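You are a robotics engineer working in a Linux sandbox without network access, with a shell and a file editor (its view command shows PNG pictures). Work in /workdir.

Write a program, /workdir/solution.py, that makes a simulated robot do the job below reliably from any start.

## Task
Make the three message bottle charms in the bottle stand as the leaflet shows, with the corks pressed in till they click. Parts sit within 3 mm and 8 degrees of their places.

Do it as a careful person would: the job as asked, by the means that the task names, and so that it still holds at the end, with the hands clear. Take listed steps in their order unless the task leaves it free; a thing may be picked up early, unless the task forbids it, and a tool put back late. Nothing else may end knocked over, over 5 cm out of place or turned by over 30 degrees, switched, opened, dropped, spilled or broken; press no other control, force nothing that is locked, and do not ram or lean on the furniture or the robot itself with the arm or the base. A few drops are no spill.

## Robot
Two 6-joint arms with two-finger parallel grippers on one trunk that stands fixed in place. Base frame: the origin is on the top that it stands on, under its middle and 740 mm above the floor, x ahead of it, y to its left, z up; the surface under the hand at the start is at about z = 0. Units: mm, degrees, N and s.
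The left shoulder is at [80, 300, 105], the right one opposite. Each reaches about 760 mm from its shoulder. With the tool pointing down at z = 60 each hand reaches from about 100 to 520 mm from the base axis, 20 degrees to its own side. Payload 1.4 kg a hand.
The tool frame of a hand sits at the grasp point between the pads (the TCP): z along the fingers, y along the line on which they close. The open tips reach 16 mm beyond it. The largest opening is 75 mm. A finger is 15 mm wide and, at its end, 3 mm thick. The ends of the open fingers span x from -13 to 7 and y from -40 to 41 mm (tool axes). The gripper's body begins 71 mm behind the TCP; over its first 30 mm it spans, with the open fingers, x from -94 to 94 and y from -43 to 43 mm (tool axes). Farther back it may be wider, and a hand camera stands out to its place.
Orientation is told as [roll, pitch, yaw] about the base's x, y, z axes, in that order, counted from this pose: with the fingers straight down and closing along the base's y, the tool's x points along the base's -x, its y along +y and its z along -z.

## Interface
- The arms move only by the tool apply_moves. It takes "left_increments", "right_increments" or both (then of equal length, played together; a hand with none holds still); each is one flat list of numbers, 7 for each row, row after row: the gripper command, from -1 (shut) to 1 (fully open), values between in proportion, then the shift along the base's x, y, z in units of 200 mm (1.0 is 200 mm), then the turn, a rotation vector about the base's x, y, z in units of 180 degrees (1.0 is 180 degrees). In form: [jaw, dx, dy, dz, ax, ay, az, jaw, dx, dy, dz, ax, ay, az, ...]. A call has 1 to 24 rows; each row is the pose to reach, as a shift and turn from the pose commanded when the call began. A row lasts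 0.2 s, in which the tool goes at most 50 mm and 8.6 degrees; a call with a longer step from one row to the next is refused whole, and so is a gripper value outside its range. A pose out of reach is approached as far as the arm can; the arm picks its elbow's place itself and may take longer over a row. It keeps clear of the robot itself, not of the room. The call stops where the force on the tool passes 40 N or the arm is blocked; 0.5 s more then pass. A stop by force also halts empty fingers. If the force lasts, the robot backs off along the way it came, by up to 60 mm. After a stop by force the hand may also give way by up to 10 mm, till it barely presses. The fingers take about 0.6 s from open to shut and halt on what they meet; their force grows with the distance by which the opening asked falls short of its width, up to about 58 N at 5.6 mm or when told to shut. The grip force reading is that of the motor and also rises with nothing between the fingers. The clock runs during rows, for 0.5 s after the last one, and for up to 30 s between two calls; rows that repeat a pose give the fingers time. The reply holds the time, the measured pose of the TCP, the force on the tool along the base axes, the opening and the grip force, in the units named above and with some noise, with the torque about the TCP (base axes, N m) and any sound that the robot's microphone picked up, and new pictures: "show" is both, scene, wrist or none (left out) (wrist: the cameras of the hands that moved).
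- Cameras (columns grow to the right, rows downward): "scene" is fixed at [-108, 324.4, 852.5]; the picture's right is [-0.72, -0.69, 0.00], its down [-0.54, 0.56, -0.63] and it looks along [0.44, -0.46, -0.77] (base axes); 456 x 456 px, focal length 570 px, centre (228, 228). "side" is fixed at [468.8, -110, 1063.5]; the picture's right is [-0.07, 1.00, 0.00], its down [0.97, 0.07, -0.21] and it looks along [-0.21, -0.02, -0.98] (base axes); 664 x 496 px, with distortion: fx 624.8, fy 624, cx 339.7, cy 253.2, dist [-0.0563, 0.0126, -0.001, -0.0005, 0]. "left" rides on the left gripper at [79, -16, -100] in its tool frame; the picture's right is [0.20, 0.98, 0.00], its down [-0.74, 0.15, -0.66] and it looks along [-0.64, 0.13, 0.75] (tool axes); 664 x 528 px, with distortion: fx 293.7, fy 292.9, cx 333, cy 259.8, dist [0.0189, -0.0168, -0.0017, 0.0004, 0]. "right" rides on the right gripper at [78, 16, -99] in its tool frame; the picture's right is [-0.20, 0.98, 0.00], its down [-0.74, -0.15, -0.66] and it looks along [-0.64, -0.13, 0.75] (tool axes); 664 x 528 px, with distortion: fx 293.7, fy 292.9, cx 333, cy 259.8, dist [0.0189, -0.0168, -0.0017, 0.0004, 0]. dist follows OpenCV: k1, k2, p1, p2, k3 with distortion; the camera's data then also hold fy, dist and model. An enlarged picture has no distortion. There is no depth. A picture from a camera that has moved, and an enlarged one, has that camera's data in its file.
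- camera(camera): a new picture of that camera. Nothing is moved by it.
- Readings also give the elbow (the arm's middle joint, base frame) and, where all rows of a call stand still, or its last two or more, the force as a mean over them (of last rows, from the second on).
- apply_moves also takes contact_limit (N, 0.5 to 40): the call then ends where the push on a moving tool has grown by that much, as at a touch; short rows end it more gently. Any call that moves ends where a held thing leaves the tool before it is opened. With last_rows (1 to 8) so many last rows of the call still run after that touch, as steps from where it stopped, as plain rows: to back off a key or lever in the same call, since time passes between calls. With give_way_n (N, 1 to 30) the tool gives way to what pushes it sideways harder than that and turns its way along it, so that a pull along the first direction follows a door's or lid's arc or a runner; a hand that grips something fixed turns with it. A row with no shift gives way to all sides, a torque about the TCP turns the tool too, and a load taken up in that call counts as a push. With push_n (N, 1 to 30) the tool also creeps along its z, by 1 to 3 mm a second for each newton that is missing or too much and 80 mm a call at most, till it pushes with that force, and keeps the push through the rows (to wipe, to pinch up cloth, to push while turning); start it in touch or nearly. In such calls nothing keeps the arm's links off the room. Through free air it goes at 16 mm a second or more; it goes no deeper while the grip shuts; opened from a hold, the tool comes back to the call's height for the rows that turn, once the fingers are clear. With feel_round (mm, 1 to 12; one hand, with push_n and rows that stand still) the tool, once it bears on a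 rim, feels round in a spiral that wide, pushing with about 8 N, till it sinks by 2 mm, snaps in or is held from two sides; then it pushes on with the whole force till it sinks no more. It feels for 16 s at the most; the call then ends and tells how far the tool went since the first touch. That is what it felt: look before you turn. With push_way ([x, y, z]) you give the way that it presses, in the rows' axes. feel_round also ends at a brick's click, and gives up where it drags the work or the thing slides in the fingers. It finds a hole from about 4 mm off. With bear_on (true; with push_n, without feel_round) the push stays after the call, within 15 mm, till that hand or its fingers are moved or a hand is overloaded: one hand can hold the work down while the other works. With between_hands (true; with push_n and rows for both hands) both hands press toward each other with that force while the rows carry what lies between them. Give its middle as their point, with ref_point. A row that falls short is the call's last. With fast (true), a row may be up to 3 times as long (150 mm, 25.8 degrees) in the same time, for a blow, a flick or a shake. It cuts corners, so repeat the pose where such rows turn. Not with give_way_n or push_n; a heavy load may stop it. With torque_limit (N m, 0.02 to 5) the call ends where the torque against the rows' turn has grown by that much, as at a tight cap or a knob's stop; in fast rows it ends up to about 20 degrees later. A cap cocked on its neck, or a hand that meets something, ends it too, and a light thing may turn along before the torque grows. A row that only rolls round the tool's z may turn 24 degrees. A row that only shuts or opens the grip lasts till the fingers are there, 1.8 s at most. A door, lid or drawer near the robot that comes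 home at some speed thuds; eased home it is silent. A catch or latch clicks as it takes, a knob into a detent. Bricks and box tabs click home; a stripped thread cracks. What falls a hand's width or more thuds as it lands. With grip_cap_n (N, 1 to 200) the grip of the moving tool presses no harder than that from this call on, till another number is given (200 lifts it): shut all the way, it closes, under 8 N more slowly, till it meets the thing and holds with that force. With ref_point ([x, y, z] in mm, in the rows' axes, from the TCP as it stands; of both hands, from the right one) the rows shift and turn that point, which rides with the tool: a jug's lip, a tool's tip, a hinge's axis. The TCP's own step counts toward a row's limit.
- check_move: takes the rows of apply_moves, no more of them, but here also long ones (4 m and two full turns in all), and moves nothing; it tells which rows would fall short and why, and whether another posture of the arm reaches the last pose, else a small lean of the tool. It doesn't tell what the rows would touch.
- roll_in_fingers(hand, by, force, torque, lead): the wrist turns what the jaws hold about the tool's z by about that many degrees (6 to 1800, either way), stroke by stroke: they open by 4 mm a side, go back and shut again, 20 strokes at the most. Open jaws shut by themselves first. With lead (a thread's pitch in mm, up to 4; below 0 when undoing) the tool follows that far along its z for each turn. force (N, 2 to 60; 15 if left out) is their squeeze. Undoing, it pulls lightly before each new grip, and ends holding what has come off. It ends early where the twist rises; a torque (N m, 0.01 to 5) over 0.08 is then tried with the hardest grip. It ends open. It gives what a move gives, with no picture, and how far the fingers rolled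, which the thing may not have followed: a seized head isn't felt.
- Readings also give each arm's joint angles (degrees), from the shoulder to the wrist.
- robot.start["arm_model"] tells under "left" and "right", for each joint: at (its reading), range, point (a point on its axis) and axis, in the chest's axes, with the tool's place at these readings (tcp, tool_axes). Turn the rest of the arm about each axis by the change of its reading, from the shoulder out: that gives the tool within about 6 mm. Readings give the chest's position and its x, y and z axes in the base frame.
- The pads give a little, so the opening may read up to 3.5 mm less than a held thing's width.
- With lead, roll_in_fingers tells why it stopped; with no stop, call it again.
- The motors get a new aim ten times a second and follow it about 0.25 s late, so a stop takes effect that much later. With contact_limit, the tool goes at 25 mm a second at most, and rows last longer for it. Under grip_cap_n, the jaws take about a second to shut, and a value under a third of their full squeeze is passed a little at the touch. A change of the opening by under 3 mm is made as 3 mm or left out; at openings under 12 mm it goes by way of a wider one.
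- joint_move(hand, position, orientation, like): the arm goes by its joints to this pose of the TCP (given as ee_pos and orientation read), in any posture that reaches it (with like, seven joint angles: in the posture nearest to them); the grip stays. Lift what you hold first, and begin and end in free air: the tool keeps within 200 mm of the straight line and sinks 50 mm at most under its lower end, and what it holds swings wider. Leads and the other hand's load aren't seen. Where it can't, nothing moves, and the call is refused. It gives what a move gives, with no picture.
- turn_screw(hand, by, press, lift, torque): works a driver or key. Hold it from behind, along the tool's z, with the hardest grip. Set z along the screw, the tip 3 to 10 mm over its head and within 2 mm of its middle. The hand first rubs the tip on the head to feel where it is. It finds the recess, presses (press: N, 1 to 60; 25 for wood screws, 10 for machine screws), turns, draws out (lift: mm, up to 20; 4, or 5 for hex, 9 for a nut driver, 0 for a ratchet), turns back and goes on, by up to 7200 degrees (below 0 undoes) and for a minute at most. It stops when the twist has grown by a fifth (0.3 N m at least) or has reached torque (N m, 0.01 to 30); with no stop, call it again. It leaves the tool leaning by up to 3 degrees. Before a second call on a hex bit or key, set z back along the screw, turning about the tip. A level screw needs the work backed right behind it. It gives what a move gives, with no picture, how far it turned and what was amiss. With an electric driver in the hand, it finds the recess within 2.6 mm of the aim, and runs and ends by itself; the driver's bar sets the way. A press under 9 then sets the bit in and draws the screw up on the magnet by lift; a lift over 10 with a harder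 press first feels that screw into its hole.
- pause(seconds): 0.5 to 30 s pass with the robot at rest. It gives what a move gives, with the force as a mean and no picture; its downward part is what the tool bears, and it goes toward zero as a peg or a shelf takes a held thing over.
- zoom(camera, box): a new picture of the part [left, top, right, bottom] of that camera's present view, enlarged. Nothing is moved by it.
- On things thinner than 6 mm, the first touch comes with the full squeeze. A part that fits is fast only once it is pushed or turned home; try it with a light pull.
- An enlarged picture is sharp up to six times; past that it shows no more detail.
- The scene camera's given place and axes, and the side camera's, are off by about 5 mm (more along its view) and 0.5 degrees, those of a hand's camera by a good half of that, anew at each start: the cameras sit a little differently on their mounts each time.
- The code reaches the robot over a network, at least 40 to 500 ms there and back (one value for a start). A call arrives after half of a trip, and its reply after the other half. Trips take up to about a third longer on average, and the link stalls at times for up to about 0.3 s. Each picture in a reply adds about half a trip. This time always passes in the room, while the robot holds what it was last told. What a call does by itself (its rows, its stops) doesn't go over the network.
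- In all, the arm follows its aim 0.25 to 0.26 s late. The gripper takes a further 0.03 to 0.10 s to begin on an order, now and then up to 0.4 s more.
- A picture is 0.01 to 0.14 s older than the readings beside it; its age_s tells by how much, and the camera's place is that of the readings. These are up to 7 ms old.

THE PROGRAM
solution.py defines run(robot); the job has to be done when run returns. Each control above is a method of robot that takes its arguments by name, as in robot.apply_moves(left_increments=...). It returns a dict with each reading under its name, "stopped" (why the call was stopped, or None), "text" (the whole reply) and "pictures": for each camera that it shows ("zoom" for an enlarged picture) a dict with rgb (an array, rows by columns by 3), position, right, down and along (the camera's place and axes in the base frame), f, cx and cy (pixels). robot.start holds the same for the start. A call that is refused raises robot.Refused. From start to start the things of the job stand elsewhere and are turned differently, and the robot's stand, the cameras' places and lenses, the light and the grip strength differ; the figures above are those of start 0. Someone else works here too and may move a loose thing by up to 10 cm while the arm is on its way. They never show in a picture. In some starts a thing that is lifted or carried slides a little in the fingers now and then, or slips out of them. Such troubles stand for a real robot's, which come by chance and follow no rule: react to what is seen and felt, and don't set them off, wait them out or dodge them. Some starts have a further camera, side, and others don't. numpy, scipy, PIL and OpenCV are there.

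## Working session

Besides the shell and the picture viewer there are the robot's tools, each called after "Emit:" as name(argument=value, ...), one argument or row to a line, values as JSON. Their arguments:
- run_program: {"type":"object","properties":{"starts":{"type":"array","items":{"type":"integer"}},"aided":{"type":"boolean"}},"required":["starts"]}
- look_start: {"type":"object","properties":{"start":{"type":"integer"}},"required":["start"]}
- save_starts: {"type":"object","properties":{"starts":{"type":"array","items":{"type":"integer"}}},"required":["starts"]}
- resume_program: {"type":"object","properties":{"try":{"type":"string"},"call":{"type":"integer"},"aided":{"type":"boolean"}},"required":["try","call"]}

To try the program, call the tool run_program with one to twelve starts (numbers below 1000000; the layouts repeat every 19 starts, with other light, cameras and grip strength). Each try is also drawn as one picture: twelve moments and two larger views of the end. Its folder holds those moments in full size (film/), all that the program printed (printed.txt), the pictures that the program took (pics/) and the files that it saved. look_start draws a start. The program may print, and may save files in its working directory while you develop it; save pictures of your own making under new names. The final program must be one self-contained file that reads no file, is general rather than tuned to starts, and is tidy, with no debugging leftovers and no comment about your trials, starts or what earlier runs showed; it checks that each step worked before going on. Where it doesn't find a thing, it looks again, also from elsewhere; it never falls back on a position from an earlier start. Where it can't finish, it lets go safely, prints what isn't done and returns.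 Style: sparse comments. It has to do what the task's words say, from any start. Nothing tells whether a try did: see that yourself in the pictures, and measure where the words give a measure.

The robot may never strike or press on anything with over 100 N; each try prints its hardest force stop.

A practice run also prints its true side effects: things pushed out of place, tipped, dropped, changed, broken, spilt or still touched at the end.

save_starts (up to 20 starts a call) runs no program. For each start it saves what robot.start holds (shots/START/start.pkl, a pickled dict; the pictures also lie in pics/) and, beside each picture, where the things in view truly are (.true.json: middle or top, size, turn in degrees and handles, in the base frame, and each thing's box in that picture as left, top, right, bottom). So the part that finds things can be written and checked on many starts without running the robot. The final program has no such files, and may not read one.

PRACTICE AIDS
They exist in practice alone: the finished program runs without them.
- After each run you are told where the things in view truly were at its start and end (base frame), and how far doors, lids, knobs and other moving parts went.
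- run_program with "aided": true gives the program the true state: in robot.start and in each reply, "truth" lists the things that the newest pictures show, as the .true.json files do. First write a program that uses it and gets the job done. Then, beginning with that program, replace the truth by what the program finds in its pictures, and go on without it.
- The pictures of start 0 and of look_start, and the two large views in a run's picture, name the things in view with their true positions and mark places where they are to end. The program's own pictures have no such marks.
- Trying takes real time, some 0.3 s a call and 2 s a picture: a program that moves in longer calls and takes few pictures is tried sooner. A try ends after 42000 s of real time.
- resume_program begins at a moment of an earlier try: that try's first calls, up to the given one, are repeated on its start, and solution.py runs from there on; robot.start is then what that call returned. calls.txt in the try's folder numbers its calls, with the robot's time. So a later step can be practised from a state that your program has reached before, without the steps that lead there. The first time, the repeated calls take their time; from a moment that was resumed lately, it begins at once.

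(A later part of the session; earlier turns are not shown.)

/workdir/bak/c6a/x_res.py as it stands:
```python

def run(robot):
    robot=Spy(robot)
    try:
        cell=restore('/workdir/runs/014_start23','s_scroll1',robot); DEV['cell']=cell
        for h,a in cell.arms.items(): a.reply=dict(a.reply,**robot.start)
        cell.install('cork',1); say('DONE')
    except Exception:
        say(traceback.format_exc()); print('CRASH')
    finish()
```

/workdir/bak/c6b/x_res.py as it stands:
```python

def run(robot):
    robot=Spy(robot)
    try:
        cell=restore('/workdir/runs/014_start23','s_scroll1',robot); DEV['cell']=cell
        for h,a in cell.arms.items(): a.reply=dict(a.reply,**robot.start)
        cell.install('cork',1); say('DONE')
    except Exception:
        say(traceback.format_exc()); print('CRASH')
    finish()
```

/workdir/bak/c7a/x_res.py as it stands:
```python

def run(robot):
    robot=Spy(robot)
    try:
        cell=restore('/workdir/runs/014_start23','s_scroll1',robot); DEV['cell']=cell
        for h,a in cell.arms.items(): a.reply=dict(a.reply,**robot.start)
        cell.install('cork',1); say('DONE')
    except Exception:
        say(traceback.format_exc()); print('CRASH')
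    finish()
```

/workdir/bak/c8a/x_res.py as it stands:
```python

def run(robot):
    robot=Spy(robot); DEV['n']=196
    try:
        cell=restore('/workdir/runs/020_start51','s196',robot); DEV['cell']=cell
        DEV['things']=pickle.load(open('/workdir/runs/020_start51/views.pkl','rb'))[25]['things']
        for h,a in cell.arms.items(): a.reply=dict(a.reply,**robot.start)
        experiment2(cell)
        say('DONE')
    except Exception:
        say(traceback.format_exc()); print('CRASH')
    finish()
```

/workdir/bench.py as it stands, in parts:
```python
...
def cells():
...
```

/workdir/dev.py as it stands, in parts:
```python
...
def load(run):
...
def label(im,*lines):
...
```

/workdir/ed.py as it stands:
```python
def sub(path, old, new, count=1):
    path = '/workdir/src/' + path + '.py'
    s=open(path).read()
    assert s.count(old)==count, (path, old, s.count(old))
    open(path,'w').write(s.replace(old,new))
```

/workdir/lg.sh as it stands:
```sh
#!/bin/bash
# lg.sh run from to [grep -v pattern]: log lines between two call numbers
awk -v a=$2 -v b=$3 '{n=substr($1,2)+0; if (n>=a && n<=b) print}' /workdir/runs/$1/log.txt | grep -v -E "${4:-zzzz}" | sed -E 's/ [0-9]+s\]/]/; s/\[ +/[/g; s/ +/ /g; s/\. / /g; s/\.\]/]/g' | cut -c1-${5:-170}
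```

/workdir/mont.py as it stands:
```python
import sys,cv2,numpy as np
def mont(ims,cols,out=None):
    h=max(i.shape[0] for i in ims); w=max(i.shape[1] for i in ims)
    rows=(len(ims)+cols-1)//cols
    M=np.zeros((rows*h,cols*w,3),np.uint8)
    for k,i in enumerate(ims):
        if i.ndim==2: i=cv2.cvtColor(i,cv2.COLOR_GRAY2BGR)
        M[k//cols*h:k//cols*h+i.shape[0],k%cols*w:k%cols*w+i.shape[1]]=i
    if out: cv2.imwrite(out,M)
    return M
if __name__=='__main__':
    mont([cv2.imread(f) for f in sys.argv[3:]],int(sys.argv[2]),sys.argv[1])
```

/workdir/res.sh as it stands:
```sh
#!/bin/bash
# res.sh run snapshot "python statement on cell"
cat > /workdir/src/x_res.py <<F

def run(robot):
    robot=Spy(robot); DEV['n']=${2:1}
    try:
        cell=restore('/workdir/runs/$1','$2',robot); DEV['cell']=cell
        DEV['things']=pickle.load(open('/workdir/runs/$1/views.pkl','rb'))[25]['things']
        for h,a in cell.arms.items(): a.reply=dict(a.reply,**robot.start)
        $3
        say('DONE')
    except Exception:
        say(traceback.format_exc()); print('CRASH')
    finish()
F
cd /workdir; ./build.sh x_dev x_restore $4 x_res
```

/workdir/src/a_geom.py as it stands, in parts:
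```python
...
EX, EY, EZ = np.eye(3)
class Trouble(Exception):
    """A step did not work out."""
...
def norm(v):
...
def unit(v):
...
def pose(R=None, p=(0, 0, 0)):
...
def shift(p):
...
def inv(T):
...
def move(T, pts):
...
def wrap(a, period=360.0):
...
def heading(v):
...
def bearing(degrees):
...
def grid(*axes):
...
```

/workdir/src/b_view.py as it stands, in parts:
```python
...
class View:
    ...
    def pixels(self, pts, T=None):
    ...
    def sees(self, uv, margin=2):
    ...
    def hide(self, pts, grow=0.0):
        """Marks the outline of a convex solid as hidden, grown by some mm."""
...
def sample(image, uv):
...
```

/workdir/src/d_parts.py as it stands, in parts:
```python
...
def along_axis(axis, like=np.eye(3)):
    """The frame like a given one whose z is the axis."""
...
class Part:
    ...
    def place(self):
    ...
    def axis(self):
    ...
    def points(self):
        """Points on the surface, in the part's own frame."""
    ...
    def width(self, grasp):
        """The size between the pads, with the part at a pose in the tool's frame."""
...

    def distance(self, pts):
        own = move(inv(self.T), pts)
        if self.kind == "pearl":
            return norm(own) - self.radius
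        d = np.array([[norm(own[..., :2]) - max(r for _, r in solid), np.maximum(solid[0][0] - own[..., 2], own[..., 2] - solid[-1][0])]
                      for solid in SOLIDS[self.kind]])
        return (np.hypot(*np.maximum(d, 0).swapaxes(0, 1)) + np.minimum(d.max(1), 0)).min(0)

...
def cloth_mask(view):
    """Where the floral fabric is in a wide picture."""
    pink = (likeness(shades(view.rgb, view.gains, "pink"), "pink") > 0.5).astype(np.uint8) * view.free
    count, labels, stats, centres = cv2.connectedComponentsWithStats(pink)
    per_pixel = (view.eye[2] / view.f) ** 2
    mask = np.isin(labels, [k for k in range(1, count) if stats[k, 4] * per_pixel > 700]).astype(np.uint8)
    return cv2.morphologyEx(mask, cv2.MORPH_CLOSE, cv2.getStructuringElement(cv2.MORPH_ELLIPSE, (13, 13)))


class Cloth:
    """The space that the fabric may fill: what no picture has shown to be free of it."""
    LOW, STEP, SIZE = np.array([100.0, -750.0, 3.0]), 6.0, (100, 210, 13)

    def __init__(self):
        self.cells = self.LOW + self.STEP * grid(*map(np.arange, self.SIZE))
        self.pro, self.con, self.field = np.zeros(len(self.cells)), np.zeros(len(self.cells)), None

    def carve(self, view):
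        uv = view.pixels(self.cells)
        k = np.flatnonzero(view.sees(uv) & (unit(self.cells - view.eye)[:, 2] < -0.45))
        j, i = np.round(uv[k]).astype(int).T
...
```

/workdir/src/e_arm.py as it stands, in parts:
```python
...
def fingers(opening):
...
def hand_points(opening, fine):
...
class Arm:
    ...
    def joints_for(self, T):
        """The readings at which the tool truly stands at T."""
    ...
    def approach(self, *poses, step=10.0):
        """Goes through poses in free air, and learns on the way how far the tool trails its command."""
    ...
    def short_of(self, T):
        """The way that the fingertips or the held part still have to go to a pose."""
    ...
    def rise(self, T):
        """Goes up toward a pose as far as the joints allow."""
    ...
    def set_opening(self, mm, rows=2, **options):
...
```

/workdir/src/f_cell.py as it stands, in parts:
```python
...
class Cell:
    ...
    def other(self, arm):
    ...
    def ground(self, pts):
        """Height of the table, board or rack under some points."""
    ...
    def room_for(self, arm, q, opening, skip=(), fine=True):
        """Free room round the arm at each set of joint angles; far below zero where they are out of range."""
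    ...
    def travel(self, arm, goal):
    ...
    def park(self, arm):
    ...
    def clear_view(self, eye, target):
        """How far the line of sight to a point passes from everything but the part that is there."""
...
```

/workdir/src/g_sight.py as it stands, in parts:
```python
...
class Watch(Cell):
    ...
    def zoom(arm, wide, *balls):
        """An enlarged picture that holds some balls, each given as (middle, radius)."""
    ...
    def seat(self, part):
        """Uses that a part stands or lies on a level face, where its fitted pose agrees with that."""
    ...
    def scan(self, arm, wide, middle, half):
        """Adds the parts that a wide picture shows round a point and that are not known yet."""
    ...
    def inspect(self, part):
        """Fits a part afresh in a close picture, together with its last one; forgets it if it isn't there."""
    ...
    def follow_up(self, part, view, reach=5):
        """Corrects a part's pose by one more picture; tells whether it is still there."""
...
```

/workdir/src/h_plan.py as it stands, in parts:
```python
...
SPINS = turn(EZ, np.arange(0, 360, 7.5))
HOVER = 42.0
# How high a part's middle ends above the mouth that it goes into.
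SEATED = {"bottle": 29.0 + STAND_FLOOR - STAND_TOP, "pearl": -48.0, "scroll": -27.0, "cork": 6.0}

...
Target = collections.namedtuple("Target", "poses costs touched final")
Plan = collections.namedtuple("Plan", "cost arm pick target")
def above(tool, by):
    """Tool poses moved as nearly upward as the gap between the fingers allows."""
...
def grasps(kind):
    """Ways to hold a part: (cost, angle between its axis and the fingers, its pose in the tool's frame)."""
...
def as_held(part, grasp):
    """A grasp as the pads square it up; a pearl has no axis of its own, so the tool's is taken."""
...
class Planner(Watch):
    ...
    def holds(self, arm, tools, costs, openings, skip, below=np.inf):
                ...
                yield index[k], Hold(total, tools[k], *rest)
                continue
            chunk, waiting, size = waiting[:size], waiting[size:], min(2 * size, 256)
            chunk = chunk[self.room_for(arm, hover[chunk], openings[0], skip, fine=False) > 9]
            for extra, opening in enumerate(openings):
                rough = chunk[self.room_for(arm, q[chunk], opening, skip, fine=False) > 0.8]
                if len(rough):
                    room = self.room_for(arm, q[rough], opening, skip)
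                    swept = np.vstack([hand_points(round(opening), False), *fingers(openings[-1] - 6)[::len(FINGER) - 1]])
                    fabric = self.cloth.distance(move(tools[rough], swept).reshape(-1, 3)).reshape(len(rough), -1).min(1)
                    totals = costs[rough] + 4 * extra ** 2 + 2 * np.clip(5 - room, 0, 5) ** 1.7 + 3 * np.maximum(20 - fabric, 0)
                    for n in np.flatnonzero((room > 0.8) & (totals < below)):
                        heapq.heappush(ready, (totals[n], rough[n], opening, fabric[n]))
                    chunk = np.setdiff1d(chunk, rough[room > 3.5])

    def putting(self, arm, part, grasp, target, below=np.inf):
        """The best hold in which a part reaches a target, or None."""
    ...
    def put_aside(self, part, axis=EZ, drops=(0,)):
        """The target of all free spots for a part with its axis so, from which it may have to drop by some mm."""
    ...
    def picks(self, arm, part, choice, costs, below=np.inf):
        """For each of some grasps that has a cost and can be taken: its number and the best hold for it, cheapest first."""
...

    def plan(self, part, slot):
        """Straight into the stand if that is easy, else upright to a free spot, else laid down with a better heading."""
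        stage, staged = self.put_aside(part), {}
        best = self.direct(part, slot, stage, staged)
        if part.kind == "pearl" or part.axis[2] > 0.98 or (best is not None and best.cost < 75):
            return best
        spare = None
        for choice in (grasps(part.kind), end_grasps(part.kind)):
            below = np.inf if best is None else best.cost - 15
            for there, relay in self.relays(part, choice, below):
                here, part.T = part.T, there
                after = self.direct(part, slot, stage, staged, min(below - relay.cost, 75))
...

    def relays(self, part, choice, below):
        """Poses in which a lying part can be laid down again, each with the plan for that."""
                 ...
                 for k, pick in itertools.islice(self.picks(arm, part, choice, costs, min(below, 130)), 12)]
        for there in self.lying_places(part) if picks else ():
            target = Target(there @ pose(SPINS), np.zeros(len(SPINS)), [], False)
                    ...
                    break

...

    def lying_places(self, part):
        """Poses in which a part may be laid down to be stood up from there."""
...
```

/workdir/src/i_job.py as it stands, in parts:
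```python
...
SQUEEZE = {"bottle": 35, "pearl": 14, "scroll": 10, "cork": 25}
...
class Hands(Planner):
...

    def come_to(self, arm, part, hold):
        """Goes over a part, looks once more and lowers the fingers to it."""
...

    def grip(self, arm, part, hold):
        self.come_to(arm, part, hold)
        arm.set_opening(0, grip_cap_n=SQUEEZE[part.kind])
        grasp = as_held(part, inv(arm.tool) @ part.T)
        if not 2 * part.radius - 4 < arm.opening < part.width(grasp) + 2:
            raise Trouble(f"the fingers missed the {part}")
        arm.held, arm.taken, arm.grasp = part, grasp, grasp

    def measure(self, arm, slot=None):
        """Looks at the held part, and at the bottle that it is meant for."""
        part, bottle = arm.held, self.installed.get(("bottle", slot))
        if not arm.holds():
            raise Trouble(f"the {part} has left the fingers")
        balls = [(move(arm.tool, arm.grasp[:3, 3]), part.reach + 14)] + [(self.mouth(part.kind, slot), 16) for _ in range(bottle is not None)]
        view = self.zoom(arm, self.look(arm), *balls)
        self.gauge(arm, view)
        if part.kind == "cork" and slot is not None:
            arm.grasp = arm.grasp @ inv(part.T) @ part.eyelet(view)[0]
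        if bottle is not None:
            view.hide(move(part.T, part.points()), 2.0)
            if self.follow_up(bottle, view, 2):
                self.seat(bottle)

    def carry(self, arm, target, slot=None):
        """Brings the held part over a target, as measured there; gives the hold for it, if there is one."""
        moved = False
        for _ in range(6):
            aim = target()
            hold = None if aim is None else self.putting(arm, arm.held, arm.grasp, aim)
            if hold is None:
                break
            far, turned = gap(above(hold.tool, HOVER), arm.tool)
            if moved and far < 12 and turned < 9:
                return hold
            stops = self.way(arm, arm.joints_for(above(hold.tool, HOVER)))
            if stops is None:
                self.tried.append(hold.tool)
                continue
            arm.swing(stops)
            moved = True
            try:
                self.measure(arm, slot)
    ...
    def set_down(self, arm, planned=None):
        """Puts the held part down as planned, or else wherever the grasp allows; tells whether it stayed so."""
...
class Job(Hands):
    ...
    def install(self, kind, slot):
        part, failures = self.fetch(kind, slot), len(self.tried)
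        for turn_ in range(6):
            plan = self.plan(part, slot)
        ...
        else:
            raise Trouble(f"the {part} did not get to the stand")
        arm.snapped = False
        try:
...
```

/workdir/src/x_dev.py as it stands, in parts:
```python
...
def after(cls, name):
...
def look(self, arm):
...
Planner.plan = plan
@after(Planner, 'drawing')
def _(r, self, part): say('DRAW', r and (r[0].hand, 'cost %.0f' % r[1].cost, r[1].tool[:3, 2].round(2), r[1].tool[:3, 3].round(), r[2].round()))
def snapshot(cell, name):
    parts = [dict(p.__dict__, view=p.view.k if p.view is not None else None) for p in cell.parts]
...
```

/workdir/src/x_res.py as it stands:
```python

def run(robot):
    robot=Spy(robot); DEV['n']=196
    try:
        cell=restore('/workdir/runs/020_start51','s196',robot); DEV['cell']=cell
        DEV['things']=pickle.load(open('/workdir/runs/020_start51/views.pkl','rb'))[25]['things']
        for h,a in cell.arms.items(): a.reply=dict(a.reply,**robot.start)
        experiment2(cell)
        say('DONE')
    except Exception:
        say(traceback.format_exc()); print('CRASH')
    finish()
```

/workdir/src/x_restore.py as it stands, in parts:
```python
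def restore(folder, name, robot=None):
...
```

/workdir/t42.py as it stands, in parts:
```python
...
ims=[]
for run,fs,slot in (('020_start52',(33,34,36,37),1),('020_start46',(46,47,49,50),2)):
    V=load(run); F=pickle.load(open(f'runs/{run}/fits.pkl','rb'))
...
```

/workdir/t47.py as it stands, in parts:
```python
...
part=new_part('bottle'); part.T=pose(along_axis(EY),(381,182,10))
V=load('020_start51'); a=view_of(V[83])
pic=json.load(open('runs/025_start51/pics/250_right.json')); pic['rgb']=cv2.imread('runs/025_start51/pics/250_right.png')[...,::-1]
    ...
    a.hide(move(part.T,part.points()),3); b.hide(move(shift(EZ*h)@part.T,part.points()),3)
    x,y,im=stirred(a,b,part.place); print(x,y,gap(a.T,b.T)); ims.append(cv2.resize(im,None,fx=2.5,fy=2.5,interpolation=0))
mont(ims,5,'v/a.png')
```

View /workdir/v/a.png

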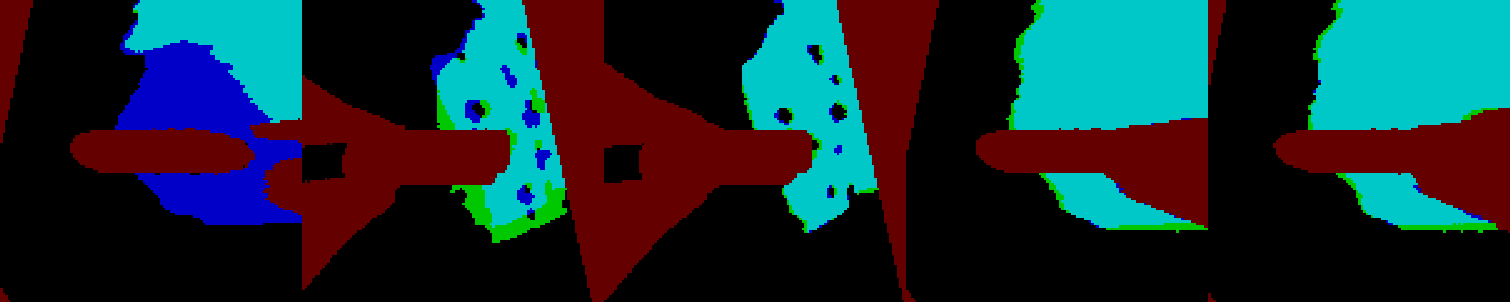

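```bash
cd /workdir; python3 - <<'E'
from ed import sub
import re
sub('d_parts','''    return cv2.morphologyEx(mask, cv2.MORPH_CLOSE, cv2.getStructuringElement(cv2.MORPH_ELLIPSE, (13, 13)))

''','''    return cv2.morphologyEx(mask, cv2.MORPH_CLOSE, cv2.getStructuringElement(cv2.MORPH_ELLIPSE, (13, 13)))


def cloth_moved(before, after, point):
    """Whether the fabric's outline round a point differs between two pictures from about the same place."""
    span = np.arange(-90, 91, 1.5)
    pts, seen, masks = (point * (1, 1, 0) + grid(span, span, [12])).reshape(len(span), -1, 3), True, []
    for view in (before, after):
        masks.append(sample(ndimage.binary_fill_holes(cloth_mask(view)).astype(np.uint8), view.pixels(pts)))
        seen = seen & view.sees(view.pixels(pts))
    change = ((masks[0] != masks[1]) & seen).astype(np.uint8)
    return cv2.morphologyEx(change, cv2.MORPH_OPEN, np.ones((6, 6))).sum() * 1.5 ** 2 > 350

''')
sub('d_parts','''    def distance(self, pts):
        if self.field is None:
            filled''','''    def extend(self, point):
        """Notes that some of the fabric was let go of over a point."""
        k = (norm((self.cells - point)[:, :2]) < 14) & (self.cells[:, 2] < 16)
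        self.pro[k], self.con[k], self.field = 12, 0, None

    def distance(self, pts):
        if self.field is None:
            filled''')
sub('h_plan','''                    swept = np.vstack([hand_points(round(opening), False), *fingers(openings[-1] - 6)[::len(FINGER) - 1]])
''','''                    swept = np.vstack([hand_points(round(opening), False), grid([-18, 7], np.array([-0.5, 0, 0.5]) * opening, [16])])
''')
sub('h_plan','3 * np.maximum(20 - fabric, 0)','4 * np.maximum(FABRIC_GAP - fabric, 0)')
sub('h_plan','''HOVER = 42.0
''','''HOVER = 42.0
FABRIC_GAP = 22.0  # fingers that shut nearer to the fabric may catch it
''')
s=open('src/h_plan.py').read()
a=s.index('        for there in self.lying_places(part) if picks else ():'); b=s.index('    def lying_places')
s=s[:a]+'''        picks.sort(key=lambda row: row[0].cost)
        widest = min(max((pick.fabric for pick, _, _ in picks), default=0.0), FABRIC_GAP)
        for clear in (True, False):
            group = [row for row in picks if (row[0].fabric > widest - 3) == clear]
            for there in self.lying_places(part) if group else ():
                target = Target(there @ pose(SPINS), np.zeros(len(SPINS)), [], False)
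                for pick, arm, k in group:
                    put = self.putting(arm, part, choice[k][2], target, min(below - pick.cost, 30))
                    if put is not None:
                        yield there, Plan(pick.cost + put.cost, arm, pick, target)
                        break

    def off_fabric(self, part, grasp):
        """The target close to where a part was taken at which its free end points away from the fabric."""
        along = move(inv(grasp), EZ * 12)[2]
        pivot, steps = move(part.T, EZ * along), np.vstack([0 * EZ, *(far * bearing(np.arange(0, 360, 45.0)) for far in (13, 26))])
        poses = pose(SPINS[::2], (pivot + steps)[:, None]).reshape(-1, 4, 4) @ shift(-pivot) @ part.T
        spine = move(poses, np.outer(np.linspace(-1, 1, 5), EZ * (part.reach - part.radius)))
        free = (self.distance(spine + 5 * EZ, [part], cloth=99.0) > part.radius + 3) & (self.ground(spine) == self.ground(part.place))
        costs = np.maximum(60 - self.cloth.distance(spine[:, 0 if along > 0 else -1]), 0) + 0.2 * np.repeat(norm(steps), len(SPINS) // 2)
        return Target(poses[free.all(1)], costs[free.all(1)], [], False)

'''+s[b:]
open('src/h_plan.py','w').write(s)
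s=open('src/i_job.py').read()
a=s.index('    def come_to('); b=s.index('    def measure(')
s=s[:a]+'''    def grip(self, arm, part, hold):
        """Goes over a part, looks once more and takes hold of it; gives the picture from above it."""
        in_part = inv(part.T) @ hold.tool
        self.park(self.other(arm))
        arm.set_opening(hold.opening)
        self.travel(arm, arm.joints_for(above(hold.tool, HOVER)))
        wide = self.look(arm)
        if self.clear_view(wide.eye, part.place) > 2:
            if not self.follow_up(part, self.zoom(arm, wide, (part.place, part.reach + 12))):
                raise Trouble(f"the {part} does not show where it was")
            self.seat(part)
        self.scan(arm, wide, part.place, 130)
        tool = part.T @ in_part
        if self.room_for(arm, arm.joints_for(tool), hold.opening, [part])[0] < 0:
            raise Trouble(f"no room to take the {part}")
        arm.approach(*[above(tool, by) for by in (26, 14, 6, 0)])
        for _ in range(2):
            if norm(arm.short_of(tool)) > 1.6:
                arm.approach(tool)
        arm.set_opening(0, grip_cap_n=SQUEEZE[part.kind])
        grasp = as_held(part, inv(arm.tool) @ part.T)
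        if not 2 * part.radius - 4 < arm.opening < part.width(grasp) + 2:
            raise Trouble(f"the fingers missed the {part}")
        arm.held, arm.taken, arm.grasp = part, grasp, grasp
        return wide

    def lift(self, arm, part, hold):
        """Picks a part up; tells whether it came without the fabric."""
        before = self.grip(arm, part, hold)
        arm.rise(above(arm.tool, HOVER))
        if hold.fabric > 2 * FABRIC_GAP:
            return True
        before.hide(move(part.T, part.points()), 3.0)
        return not cloth_moved(before, self.look(arm), part.place)

'''+s[b:]
a=s.index('        for turn_ in range(6):'); b=s.index('        else:\n            raise Trouble(f"the {part} did not get to the stand")')
s=s[:a]+'''        for _ in range(6):
            plan = self.plan(part, slot)
            if plan is None:
                raise Trouble(f"no way to take the {part}")
            arm = plan.arm
            self.tried.append(plan.pick.tool)
            alone = self.lift(arm, part, plan.pick)
            if alone and plan.target is None:
                break
            stayed = self.set_down(arm, plan.target if alone else self.off_fabric(part, arm.grasp))
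            if not alone:
                self.cloth.extend(move(arm.tool, EZ * 12))
            if not stayed and not self.inspect(part):
                raise Trouble(f"the {part} did not stay where it was set down")
'''+s[b:]
open('src/i_job.py','w').write(s)
sub('x_dev','''@after(Planner, 'drawing')
def _(r, self, part): say('DRAW', r and (r[0].hand, 'cost %.0f' % r[1].cost, r[1].tool[:3, 2].round(2), r[1].tool[:3, 3].round(), r[2].round()))
''','''@after(Hands, 'lift')
def _(r, self, arm, part, hold):
    if hold.fabric < 44: say('LIFT', 'alone' if r else 'CAUGHT'); print('fabric', round(hold.fabric), r)
''')
E
cat > t46.py <<'E'
from dev import *
for run,snap,at in (('020_start51','s196',(381,182,10)),('020_start52','s176',(351,134,10))):
    cell=restore('runs/'+run,snap); part=min(cell.parts,key=lambda p:norm(p.place-at)); cell.tried=[]
    def show(tag):
        t=time.time(); p=cell.plan(part,0); g=inv(p.pick.tool)@part.T
        print(tag,part.place,part.axis,p.arm.hand,'cost %.0f fab %.0f'%(p.cost,p.pick.fabric),'tips',move(p.pick.tool,EZ*12),p.pick.tool[:3,2],p.pick.tool[:3,0],p.target and p.target.poses[0][:3,3],'%.0fs'%(time.time()-t))
        return p,g
    p,g=show('plan')
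    put=cell.putting(p.arm,part,g,cell.off_fabric(part,g)); part.T=put.tool@g; cell.cloth.extend(move(put.tool,EZ*12)); print(move(put.tool,EZ*12))
    show(' if caught')
E
python3 t46.py; sed -i 's/x,y,im=stirred(a,b,part.place); print(x,y,gap(a.T,b.T))/x,y,im=stirred(a,b,part.place); print(x,y,cloth_moved(a,b,part.place))/' t47.py; python3 t47.py
```

```text
plan [380.41 181.8    9.96] [0.02 1.   0.  ] right cost 197 fab -0 tips [379.93 160.8   11.08] [ 0.02  0.67 -0.74] [-0.01 -0.74 -0.67] [ 376. -232.   10.] 6s
[398.31 142.42  11.08]
 if caught [416.74 152.51   9.96] [0.88 0.48 0.  ] right cost 111 fab 14 tips [434.94 162.08  12.7 ] [ 0.54  0.4  -0.74] [-0.69 -0.28 -0.66] [ 376. -232.   10.] 5s
5874.75 6084.0 True
1091.25 1874.25 True
0.0 393.75 False
0.0 537.75 False
0.0 535.5 FalseTraceback (most recent call last):
  File "/workdir/t46.py", line 8, in <module>
    p,g=show('plan')
        ~~~~^^^^^^^^
  File "/workdir/t46.py", line 5, in show
    t=time.time(); p=cell.plan(part,0); g=inv(p.pick.tool)@part.T
                                              ^^^^^^
AttributeError: 'NoneType' object has no attribute 'pick'
```

```bash
cd /workdir; cat > t48.py <<'E'
from dev import *
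for run,snap,at in (('020_start51','s196',(381,182,10)),('020_start52','s176',(351,134,10))):
    cell=restore('runs/'+run,snap); part=min(cell.parts,key=lambda p:norm(p.place-at)); cell.tried=[]
    print(part.place,part.axis,[round(float(cell.cloth.distance((part.place+a*part.axis)[None])[0])) for a in range(-30,31,10)])
    choice=grasps('bottle'); costs = np.array([cost + 0.1 * abs(90 - lean) for cost, lean, _ in choice])
    for arm in cell.arms.values():
        t=time.time()
        for n,(k,p) in enumerate(itertools.islice(cell.picks(arm,part,choice,costs,230),12)):
            if n%3==0: print(' ',arm.hand,'cost %.0f base %.0f fab %.0f'%(p.cost,costs[k],p.fabric),p.opening,move(p.tool,EZ*12),p.tool[:3,2],p.tool[:3,0])
        print(time.time()-t)
E
python3 t48.py
```

```text
[380.41 181.8    9.96] [0.02 1.   0.  ] [29, 21, 12, 4, -3, -6, -5]
  right cost 128 base 34 fab -0 33.5 [379.93 160.8   11.08] [ 0.02  0.67 -0.74] [-0.01 -0.74 -0.67]
  right cost 134 base 31 fab -3 33.5 [379.98 163.29  11.3 ] [ 0.02  0.67 -0.74] [-0.01 -0.74 -0.67]
  right cost 136 base 35 fab 1 27.5 [379.89 158.69   9.44] [ 0.01  0.47 -0.88] [-0.02 -0.88 -0.47]
  right cost 142 base 21 fab -4 27.5 [380.14 169.8    9.96] [ 0.02  0.67 -0.74] [-0.01 -0.74 -0.67]
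0.2846994400024414
  left cost 78 base 27 fab 10 33.5 [379.91 159.81   9.96] [ 0.  0. -1.] [0.02 1.   0.  ]
  left cost 84 base 25 fab 8 33.5 [379.95 161.81   9.96] [ 0.  0. -1.] [0.02 1.   0.  ]
  left cost 88 base 26 fab 7 33.5 [379.95 161.81   9.96] [ 0.01  0.24 -0.97] [0.02 0.97 0.24]
  left cost 94 base 27 fab 6 33.5 [380.   163.81   9.96] [ 0.  0. -1.] [0.02 1.   0.  ]
1.3469748497009277
[350.73 133.77  13.18] [0.05 0.99 0.15] [21, 13, 5, -3, 2, 3, 2]
  right cost 145 base 33 fab -5 33.5 [349.76 113.12  11.41] [ 0.05  0.59 -0.8 ] [-0.03 -0.8  -0.6 ]
  right cost 152 base 35 fab -7 33.5 [349.86 115.83  12.79] [ 0.05  0.59 -0.8 ] [-0.03 -0.8  -0.6 ]
  right cost 155 base 22 fab -11 33.5 [350.24 123.52  12.58] [ 0.05  0.59 -0.8 ] [-0.03 -0.8  -0.6 ]
  right cost 157 base 31 fab -6 33.5 [349.96 113.43  11.58] [-0.09  0.39 -0.92] [-0.07 -0.92 -0.38]
0.30452823638916016
  left cost 106 base 27 fab 3 33.5 [349.74 112.04   9.9 ] [ 0.03  0.15 -0.99] [0.05 0.99 0.15]
  left cost 108 base 33 fab 4 33.5 [349.66 111.13  11.48] [ 0.02 -0.1  -1.  ] [ 0.05  0.99 -0.09]
  left cost 115 base 24 fab 1 33.5 [349.87 113.82   8.21] [ 0.02 -0.1  -1.  ] [ 0.05  0.99 -0.09]
  left cost 117 base 23 fab 1 33.5 [349.89 114.31   8.22] [ 0.03  0.15 -0.99] [0.05 0.99 0.15]
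1.1368224620819092
```

```bash
cd /workdir; python3 - <<'E'
from ed import sub
s=open('src/h_plan.py').read()
a=s.index('    def relays('); b=s.index('    def off_fabric')
s=s[:a]+'''    def easy_picks(self, part, choice, below):
        """The cheapest ways to take a lying part with either arm, as (hold, arm, grasp)."""
        costs = np.array([cost + 0.1 * abs(90 - lean) for cost, lean, _ in choice])
        picks = [(pick, arm, choice[k][2]) for arm in self.arms.values()
                 for k, pick in itertools.islice(self.picks(arm, part, choice, costs, below), 12)]
        return sorted(picks, key=lambda row: row[0].cost)

    def relays(self, part, choice, below):
        """Poses in which a lying part can be laid down again, each with the plan for that."""
        picks = self.easy_picks(part, choice, min(below, 130))
        for there in self.lying_places(part) if picks else ():
            target = Target(there @ pose(SPINS), np.zeros(len(SPINS)), [], False)
            for pick, arm, grasp in picks:
                put = self.putting(arm, part, grasp, target, min(below - pick.cost, 30))
                if put is not None:
                    yield there, Plan(pick.cost + put.cost, arm, pick, target)
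                    break

    def clearing(self, part, fabric):
        """A plan that only moves a part to any free spot, with the fingers farther than this from the fabric."""
        target = self.put_aside(part, EX)
        for pick, arm, grasp in self.easy_picks(part, grasps(part.kind), np.inf):
            if pick.fabric > fabric and self.putting(arm, part, grasp, target) is not None:
                return Plan(pick.cost, arm, pick, target)
        return None

'''+s[b:]
open('src/h_plan.py','w').write(s)
sub('h_plan','''    def plan(self, part, slot):
        """Straight into''','''    def plan(self, part, slot):
        """The next move for a part: on its way to the stand, unless it first has to be cleared of the fabric."""
        best = self.route(part, slot)
        if abs(part.axis[2]) < 0.5 and (best is None or best.pick.fabric < FABRIC_GAP - 4):
            return self.clearing(part, -np.inf if best is None else best.pick.fabric + 4) or best
        return best

    def route(self, part, slot):
        """Straight into''')
E
python3 t46.py
```

```text
plan [380.41 181.8    9.96] [0.02 1.   0.  ] right cost 197 fab -0 tips [379.93 160.8   11.08] [ 0.02  0.67 -0.74] [-0.01 -0.74 -0.67] [ 376. -232.   10.] 6s
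[398.31 142.42  11.08]
 if caught [416.74 152.51   9.96] [0.88 0.48 0.  ] right cost 62 fab 18 tips [435.6  162.17  12.18] [ 0.3   0.42 -0.85] [-0.83 -0.32 -0.45] [ 304. -304.   10.] 5s
plan [350.73 133.77  13.18] [0.05 0.99 0.15] right cost 145 fab -5 tips [349.76 113.12  11.41] [ 0.05  0.59 -0.8 ] [-0.03 -0.8  -0.6 ] [ 304. -376.   10.] 4s
[349.81  87.12  11.41]
 if caught [345.41 107.32  13.18] [-0.21  0.97  0.15] right cost 155 fab 3 tips [345.83 105.59  11.13] [-0.11  0.59 -0.8 ] [ 0.18 -0.78 -0.6 ] [ 304. -304.   10.] 8s
```

```bash
cd /workdir; python3 - <<'E'
from ed import sub
s=open('src/h_plan.py').read()
a=s.index('    def clearing('); b=s.index('    def lying_places')
s=s[:a]+'''    def clearing(self, part, fabric):
        """A plan that only moves a part to a better place close by, with the fingers farther than this from the fabric."""
        for pick, arm, grasp in self.easy_picks(part, grasps(part.kind), np.inf):
            if pick.fabric > fabric:
                target = self.close_by(part, grasp, 120)
                if self.putting(arm, part, grasp, target) is not None:
                    return Plan(pick.cost, arm, pick, target)
        return None

    def close_by(self, part, grasp, most):
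        """The target of free places to which the fingers go at most so far; best are those off the fabric and toward the right arm."""
        along, right = move(inv(grasp), EZ * 12)[2], self.arms["right"].base[:3, 3]
        pivot, steps = move(part.T, EZ * along), grid(*[np.arange(-most, most + 1, 12.0)] * 2, [0])
        pts = pivot + steps[norm(steps) <= most]
        pts[:, 2] = self.ground(pts) + part.radius
        poses = pose(SPINS[::2] @ along_axis(EX, part.T[:3, :3]), pts[:, None]).reshape(-1, 4, 4) @ shift(-along * EZ)
        spine = move(poses, np.outer(np.linspace(-1, 1, 5), EZ * (part.reach - part.radius)))
        room = self.distance(spine + 12 * EZ, [part], cloth=99.0).min(1) - part.radius
        level = np.all([np.isclose(self.ground(spine + (part.radius + 4) * d), spine[..., 2] - part.radius) for d in bearing(np.arange(0, 360, 45.0))], axis=(0, 2))
        fabric = np.maximum(50 - self.cloth.distance(spine.reshape(-1, 3)), 0).reshape(-1, 5)
        away = poses[:, :3, 3] - right
        costs = (fabric.mean(1) + fabric[:, 0 if along > 0 else -1] + 2 * np.maximum(11 - room, 0)
                 + 0.1 * np.maximum(norm(away) - 380, 0) + 0.15 * np.abs(wrap(heading(poses[:, :3, 2]) - heading(away), 180)))
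        keep = level & (room > 5)
        return Target(poses[keep], costs[keep], [], False)

'''+s[b:]
open('src/h_plan.py','w').write(s)
sub('i_job','self.off_fabric(part, arm.grasp)','self.close_by(part, arm.grasp, 24)')
E
cat > t46.py <<'E'
from dev import *
for run,snap,at in (('020_start51','s196',(381,182,10)),('020_start52','s176',(351,134,10))):
    cell=restore('runs/'+run,snap); part=min(cell.parts,key=lambda p:norm(p.place-at)); cell.tried=[]
    def show(tag):
        t=time.time(); p=cell.plan(part,0); g=inv(p.pick.tool)@part.T
        print(tag,part.place.round(),part.axis,p.arm.hand,'cost %.0f fab %.0f'%(p.cost,p.pick.fabric),'tips',move(p.pick.tool,EZ*12).round(),p.pick.tool[:3,2],p.pick.tool[:3,0],p.target and len(p.target.poses),'%.0fs'%(time.time()-t))
        return p,g
    p,g=show('plan'); T=part.T
    part.T=cell.putting(p.arm,part,g,p.target).tool@g; show(' then'); part.T=T
    put=cell.putting(p.arm,part,g,cell.close_by(part,g,24)); part.T=put.tool@g; cell.cloth.extend(move(put.tool,EZ*12))
    show(' if caught')
E
python3 t46.py; grep -n "def along_axis" -A10 src/a_geom.py; grep -n "def depth" -A8 src/d_parts.py;  grep -n "def width" -A6 src/d_parts.py; grep -n "class Part" -B22 -A32 src/d_parts.py | head -90
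```

```text
plan [380. 182.  10.] [0.02 1.   0.  ] right cost 197 fab -0 tips [380. 161.  11.] [ 0.02  0.67 -0.74] [-0.01 -0.74 -0.67] 48 6s
 then [ 376. -232.   10.] [ 0.21 -0.98 -0.  ] right cost 46 fab 408 tips [ 380. -249.   11.] [-0.1   0.66 -0.74] [ 0.19 -0.72 -0.67] None 2s
 if caught [410. 159.  10.] [ 0.87  0.5  -0.  ] right cost 113 fab 18 tips [429. 169.  12.] [ 0.29  0.43 -0.85] [-0.82 -0.34 -0.45] 48 3s
212:    def depth(self, axis):
213-        """How far the part reaches below its middle with its axis so."""
214-        return max(r * norm(axis[:2]) - z * axis[2] for solid in SOLIDS[self.kind] for z, r in solid)
215-
216-    def distance(self, pts):
217-        own = move(inv(self.T), pts)
218-        if self.kind == "pearl":
219-            return norm(own) - self.radius
220-        d = np.array([[norm(own[..., :2]) - max(r for _, r in solid), np.maximum(solid[0][0] - own[..., 2], own[..., 2] - solid[-1][0])]
208:    def width(self, grasp):
209-        """The size between the pads, with the part at a pose in the tool's frame."""
210-        return self.depth(EZ) + self.depth(-EZ) if abs(grasp[1, 2]) > 0.7 else 2 * self.radius
211-
212-    def depth(self, axis):
213-        """How far the part reaches below its middle with its axis so."""
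214-        return max(r * norm(axis[:2]) - z * axis[2] for solid in SOLIDS[self.kind] for z, r in solid)
150-
151-def edge_strength(layers, uv, n, weights, width):
152-    """How well the picture steps as expected at uv, which may have a further axis of places to try."""
153-    step = sample(layers, uv - n[:, None] * width) - sample(layers, uv + n[:, None] * width)
154-    contrast = np.sqrt((step[..., 0] / 0.3) ** 2 + (step[..., 1] / 0.13) ** 2 + (step[..., 2] / 0.12) ** 2)
155-    own, light, any_ = weights.T[..., None]
156-    return own * np.tanh(step[..., 3] / 1.5) * 1.6 + light * step[..., 0] + any_ * 1.5 * np.tanh(contrast / 1.5)
157-
158-
159-def along_axis(axis, like=np.eye(3)):
160-    """The frame like a given one whose z is the axis."""
161-    return Rotation.align_vectors([axis], [like[:, 2]])[0].as_matrix() @ like
162-
163-
164-def spread(mm, degrees):
165-    return np.diag(np.square(np.r_[np.broadcast_to(mm, 3), np.broadcast_to(degrees, 3)]).astype(float))
166-
167-
168-def shifted(T, six):
169-    return pose(rot(six[3:]) @ T[:3, :3], T[:3, 3] + six[:3])
170-
171-
172:class Part:
173-    """A loose part with its pose T, and that pose's covariance P."""
174-
175-    def __init__(self, kind, colour, T, P=None):
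176-        self.kind, self.colour, self.T = kind, colour, T
177-        self.P = spread(2, 5) if P is None else P
178-        self.score, self.home, self.view, self.shaded = 0.0, None, None, False
179-        self.sure, self.tries = False, 0
180-
181-    def __str__(self):
182-        return f"{self.colour} {self.kind}" if self.colour else self.kind
183-
184-    @property
185-    def place(self):
186-        return self.T[:3, 3]
187-
188-    @property
189-    def axis(self):
190-        return self.T[:3, 2]
191-
192-    @property
193-    def radius(self):
194-        return max(r for _, r in SOLIDS[self.kind][0])
195-
196-    @property
197-    def reach(self):
198-        return max(math.hypot(*pair) for solid in SOLIDS[self.kind] for pair in solid)
199-
200-    @property
201-    def look(self):
202-        return self.colour or self.kind
203-
204-    def points(self):Traceback (most recent call last):
  File "/workdir/t46.py", line 8, in <module>
    p,g=show('plan'); T=part.T
        ~~~~^^^^^^^^
  File "/workdir/t46.py", line 5, in show
    t=time.time(); p=cell.plan(part,0); g=inv(p.pick.tool)@part.T
                                              ^^^^^^
AttributeError: 'NoneType' object has no attribute 'pick'
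```

```bash
cd /workdir; python3 - <<'E'
from ed import sub
sub('h_plan','''        for pick, arm, grasp in self.easy_picks(part, grasps(part.kind), np.inf):
            if pick.fabric > fabric:
                target = self.close_by(part, grasp, 120)
''','''        for pick, arm, _ in self.easy_picks(part, grasps(part.kind), np.inf):
            if pick.fabric > fabric:
                grasp = inv(pick.tool) @ part.T
                target = self.close_by(part, grasp, 120)
''')
sub('h_plan','spins = SPINS[::2] @ along_axis(axis)','spins = SPINS[::2] @ along_axis(axis, np.eye(3) if axis is EZ else part.T[:3, :3])')
sub('i_job','''        axis = arm.tool[:3, :3] @ arm.grasp[:3, 2]
        for target in (planned, self.put_aside(part), self.put_aside(part, unit(axis * (1, 1, 0) + 1e-3 * EX)), self.put_aside(part, axis, (0, 5, 10))):
''','''        part.T = arm.tool @ arm.grasp
        level = unit(part.axis * (1, 1, 0) + 1e-3 * EX)
        for target in (planned, self.put_aside(part), self.put_aside(part, level), self.put_aside(part, part.axis, (0, 5, 10))):
''')
E
python3 t46.py
```

```text
plan [380. 182.  10.] [0.02 1.   0.  ] left cost 78 fab 10 tips [380. 160.  10.] [ 0.  0. -1.] [0.02 1.   0.  ] 5050 6s
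 then [417.  33.  10.] [-0.5  -0.87  0.  ] right cost 34 fab 144 tips [408.  18.  11.] [ 0.33  0.58 -0.74] [-0.37 -0.64 -0.67] None 1s
 if caught [392. 170.  10.] [0. 1. 0.] right cost 161 fab 4 tips [392. 166.  11.] [ 0.    0.67 -0.74] [ 0.   -0.74 -0.67] 48 7s
plan [351. 134.  13.] [0.05 0.99 0.15] left cost 106 fab 3 tips [350. 112.  10.] [ 0.03  0.15 -0.99] [0.05 0.99 0.15] 4511 4s
 then [418.  12.  10.] [-0.71 -0.71 -0.  ] left cost 68 fab 104 tips [414.   8.  13.] [ 0.47  0.48 -0.74] [-0.53 -0.52 -0.67] 1440 1s
 if caught [356. 121.  10.] [-0.26  0.97 -0.  ] right cost 177 fab -4 tips [359. 111.  11.] [-0.11  0.46 -0.88] [ 0.23 -0.85 -0.47] 48 4s
```

```bash
cd /workdir; ./res.sh 020_start51 s196 "cell.attempt(cell.install,'bottle',0)"; grep -n "BEGIN" runs/020_start52/log.txt | head -4
```

```text
51:[55 134s] BEGIN install bottle 0 clock 113.8
84:[91 188s] BEGIN install bottle 1 clock 171.3
165:[176 325s] BEGIN install bottle 2 clock 304.4
236:[252 452s] BEGIN install bottle 1 clock 441.5
```

Emit:
resume_program(
  try="020_start51",
  call=196,
  aided=true,
)

```text
start 51: the program ran to its end; ended at 461 s after 79 calls; force stops 0; side effects: none; picture: runs/026_start51/film.png
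truly, at the start (base frame, mm): charm bottle middle [420.0, -13.0, 10.0], turned 89.0 degrees; pink glass pearl middle [223.0, -369.0, 7.0], turned -2.0 degrees; blue paper scroll middle [271.0, -566.0, 23.0], turned 58.0 degrees; charm bottle middle [382.0, 181.0, 10.0], turned 179.0 degrees; yellow glass pearl middle [288.0, -461.0, 15.0], turned 153.0 degrees; green paper scroll middle [225.0, -415.0, 23.0], turned 165.0 degrees; charm bottle middle [262.0, 120.0, 37.0], turned -113.0 degrees; teal glass pearl middle [240.0, -571.0, 15.0], turned -61.0 degrees; red paper scroll middle [237.0, -494.0, 23.0], turned -18.0 degrees; cork stopper middle [402.0, 86.0, 10.0], turned -101.0 degrees; cork stopper middle [466.0, -57.0, 10.0], turned 8.0 degrees; cork stopper middle [209.0, 125.0, 18.0], turned 39.0 degrees; bottle charm leaflet middle [521.0, -321.0, 133.0], turned -91.0 degrees; floral fabric middle [288.0, 280.0, 22.0], its own corners [[221.0, 370.0, 6.0], [161.0, 274.0, 0.0], [300.0, 191.0, 23.0], [410.0, 196.0, 1.0]], 23% lying open; bottle stand middle [217.0, -247.0, 11.0], turned -90.0 degrees; purple paper scroll middle [317.0, -527.0, 23.0], turned -90.0 degrees
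truly, at the end (base frame, mm): charm bottle middle [307.0, -187.0, 10.0], turned 28.0 degrees; pink glass pearl middle [223.0, -369.0, 7.0], turned -2.0 degrees; blue paper scroll middle [271.0, -566.0, 23.0], turned 58.0 degrees; charm bottle middle [216.0, -190.0, 41.0], turned 46.0 degrees; yellow glass pearl middle [288.0, -461.0, 15.0], turned 153.0 degrees; green paper scroll middle [225.0, -415.0, 23.0], turned 165.0 degrees; charm bottle middle [216.0, -247.0, 41.0], turned 159.0 degrees; teal glass pearl middle [240.0, -571.0, 15.0], turned -61.0 degrees; red paper scroll middle [237.0, -494.0, 23.0], turned -18.0 degrees; cork stopper middle [402.0, 86.0, 10.0], turned -101.0 degrees; cork stopper middle [466.0, -57.0, 10.0], turned 8.0 degrees; cork stopper middle [209.0, 125.0, 18.0], turned 39.0 degrees; bottle stand middle [217.0, -247.0, 11.0], turned -90.0 degrees; bottle board middle [257.0, 8.0, 10.0], turned -90.0 degrees; black glass pearl middle [207.0, -477.0, 18.0], turned -90.0 degrees; bottle charm leaflet middle [521.0, -321.0, 133.0], turned -91.0 degrees
fabric 11 False
fabric 9 True
```

```bash
cd /workdir; ./lg.sh 026_start51 196 300 "line|NOT|seated|command" 190 | head -50
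```

```text
[196] BEGIN install bottle 0 clock 322.8
[199] look v0 left [-18 19 -5 79 -11 -97] [] inno [1.07 0.06]
[200] seen f0 bottle [381.2 182.2 8.5] [-0.03 1 0.06] q0.70 c0.68 m0.021 k1.0 err [1.5 0 -1.5] tilt 86/89
[200] PLAN bottle [381 182 10] [-0.02 1 0.01] left relay cost 75 at [22 0 12] lean -90 open 33.5 fab 11 7s
[201] jaw 33.5 {} 35.3 0.1
[204] look v2 left [-29 26 -3 69 2 57] ['bo'] inno [0.44 0.09]
[205] follow f1 bottle [380.3 181.3 10.1] [0.01 1 0.02] err [0.6 -0.8 0.1] tilt 89/89
[212] jaw 0 {'grip_cap_n': 35} 19.3 34.6
[214] look v6 left [-30 23 1 66 1 57] ['bo'] inno [0.31 0.06]
[214] LIFT CAUGHT
[216] look v7 left [-32 20 5 65 0 100] ['bo'] inno [0.8 0.08]
[217] gauge f4 bottle [408.6 161.6 51 ] [0.72 0.7 0 ] q0.62 at [22.2 0.5 11.2] ax [1 0.01 -0.01] err [0.7 -0.6 0 ] tilt 90/90
[222] jaw 35.5 {} 35.3 0.2
[224] look v9 left [-32 19 5 65 0 99] ['bo'] inno [0.48 0.08]
[225] follow f5 bottle [407.4 162.8 10.8] [0.72 0.7 0.01] err [0.6 -0.4 0.8] tilt 89/90
[225] PLAN bottle [407 163 10] [0.72 0.7 0 ] right relay cost 122 at [14.1 -0 0.8] lean 132 open 27.5 fab 9 6s
[227] jaw 27.5 {} 26.8 0.1
[229] look v11 right [53 45 -28 30 6 9] [] inno [1.3 0.15]
[230] follow f6 bottle [406.6 162.9 9.4] [0.71 0.7 0 ] err [-0.3 -0.3 -0.6] tilt 90/90
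[235] jaw 0 {'grip_cap_n': 35} 19.1 35.4
[237] look v13 right [54 46 -28 30 6 9] [] inno [0.53 0.08]
[237] LIFT alone
[239] look v14 right [21 14 17 71 41 108] ['st'] inno [1.06 0.11]
[240] gauge f7 bottle [352.9 -253.7 54.7] [0.15 -0.99 -0.01] q0.64 at [13.2 0.3 -1.1] ax [-0.74 0 0.68] err [-0.1 -0.7 -0.3] tilt 91/91
[245] jaw 35.5 {} 35.1 0.1
[247] look v16 right [21 14 18 71 41 108] ['st'] inno [0.88 0.1 ]
[248] follow f8 bottle [351.2 -255.7 9.4] [0.15 -0.99 0 ] err [0.2 -0.7 -0.6] tilt 90/90
[248] PLAN bottle [351 -255 10] [0.15 -0.99 -0 ] right home cost 44 at [4.1 0 9.8] lean -44 open 33.5 fab 368 2s
[249] jaw 33.5 {} 35.1 0.1
[252] look v18 right [-8 17 15 77 -43 -113] ['st'] inno [0.75 0.05]
[253] follow f9 bottle [351 -254.9 9.7] [0.15 -0.99 -0.01] err [0 0.1 -0.3] tilt 90/90
[258] jaw 0 {'grip_cap_n': 35} 19.1 33.6
[261] look v20 right [78 4 39 75 35 -48] ['bo', 'st'] inno [1.01 0.09]
[262] gauge f10 bottle [215.5 -188.9 85 ] [0.01 -0.01 1 ] q0.74 at [3.6 0.3 9.3] ax [0.69 -0 -0.72] err [0.7 0.4 -0 ] tilt 1/1
[265] look v22 right [78 6 42 69 36 -48] ['bo', 'st'] inno [1.28 0.06]
[266] gauge f11 bottle [215.7 -188.4 62.7] [0 -0.01 1 ] q0.76 at [3.6 0.3 9.3] ax [0.69 -0 -0.72] err [0.9 -0.2 -0.3] tilt 1/0
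[271] jaw 35.5 {} 35.1 0.1
[274] look v24 right [71 -5 23 85 14 -61] ['bo', 'st'] inno [1.37 0.08]
[275] PEER 0 v25 slant 1 []
[275] follow f12 bottle [215.4 -189.9 40.8] [-0 0.01 1 ] err [0.5 -0.6 -0.2] tilt 0/0
[275] DONE
```

```bash
cd /workdir; python3 - <<'E'
from dev import *
V=load('026_start51'); ims=[]
for k in (2,6,7,9,11,13):
    im=cv2.imread(V[k]['file'])[20:330,170:520]
    ims.append(label(cv2.resize(im,None,fx=1.3,fy=1.3,interpolation=cv2.INTER_CUBIC),f"v{k} n{V[k]['n']} {V[k]['hand']}"))
mont(ims,3,'v/a.png')
E
```

```text
(no output)
```

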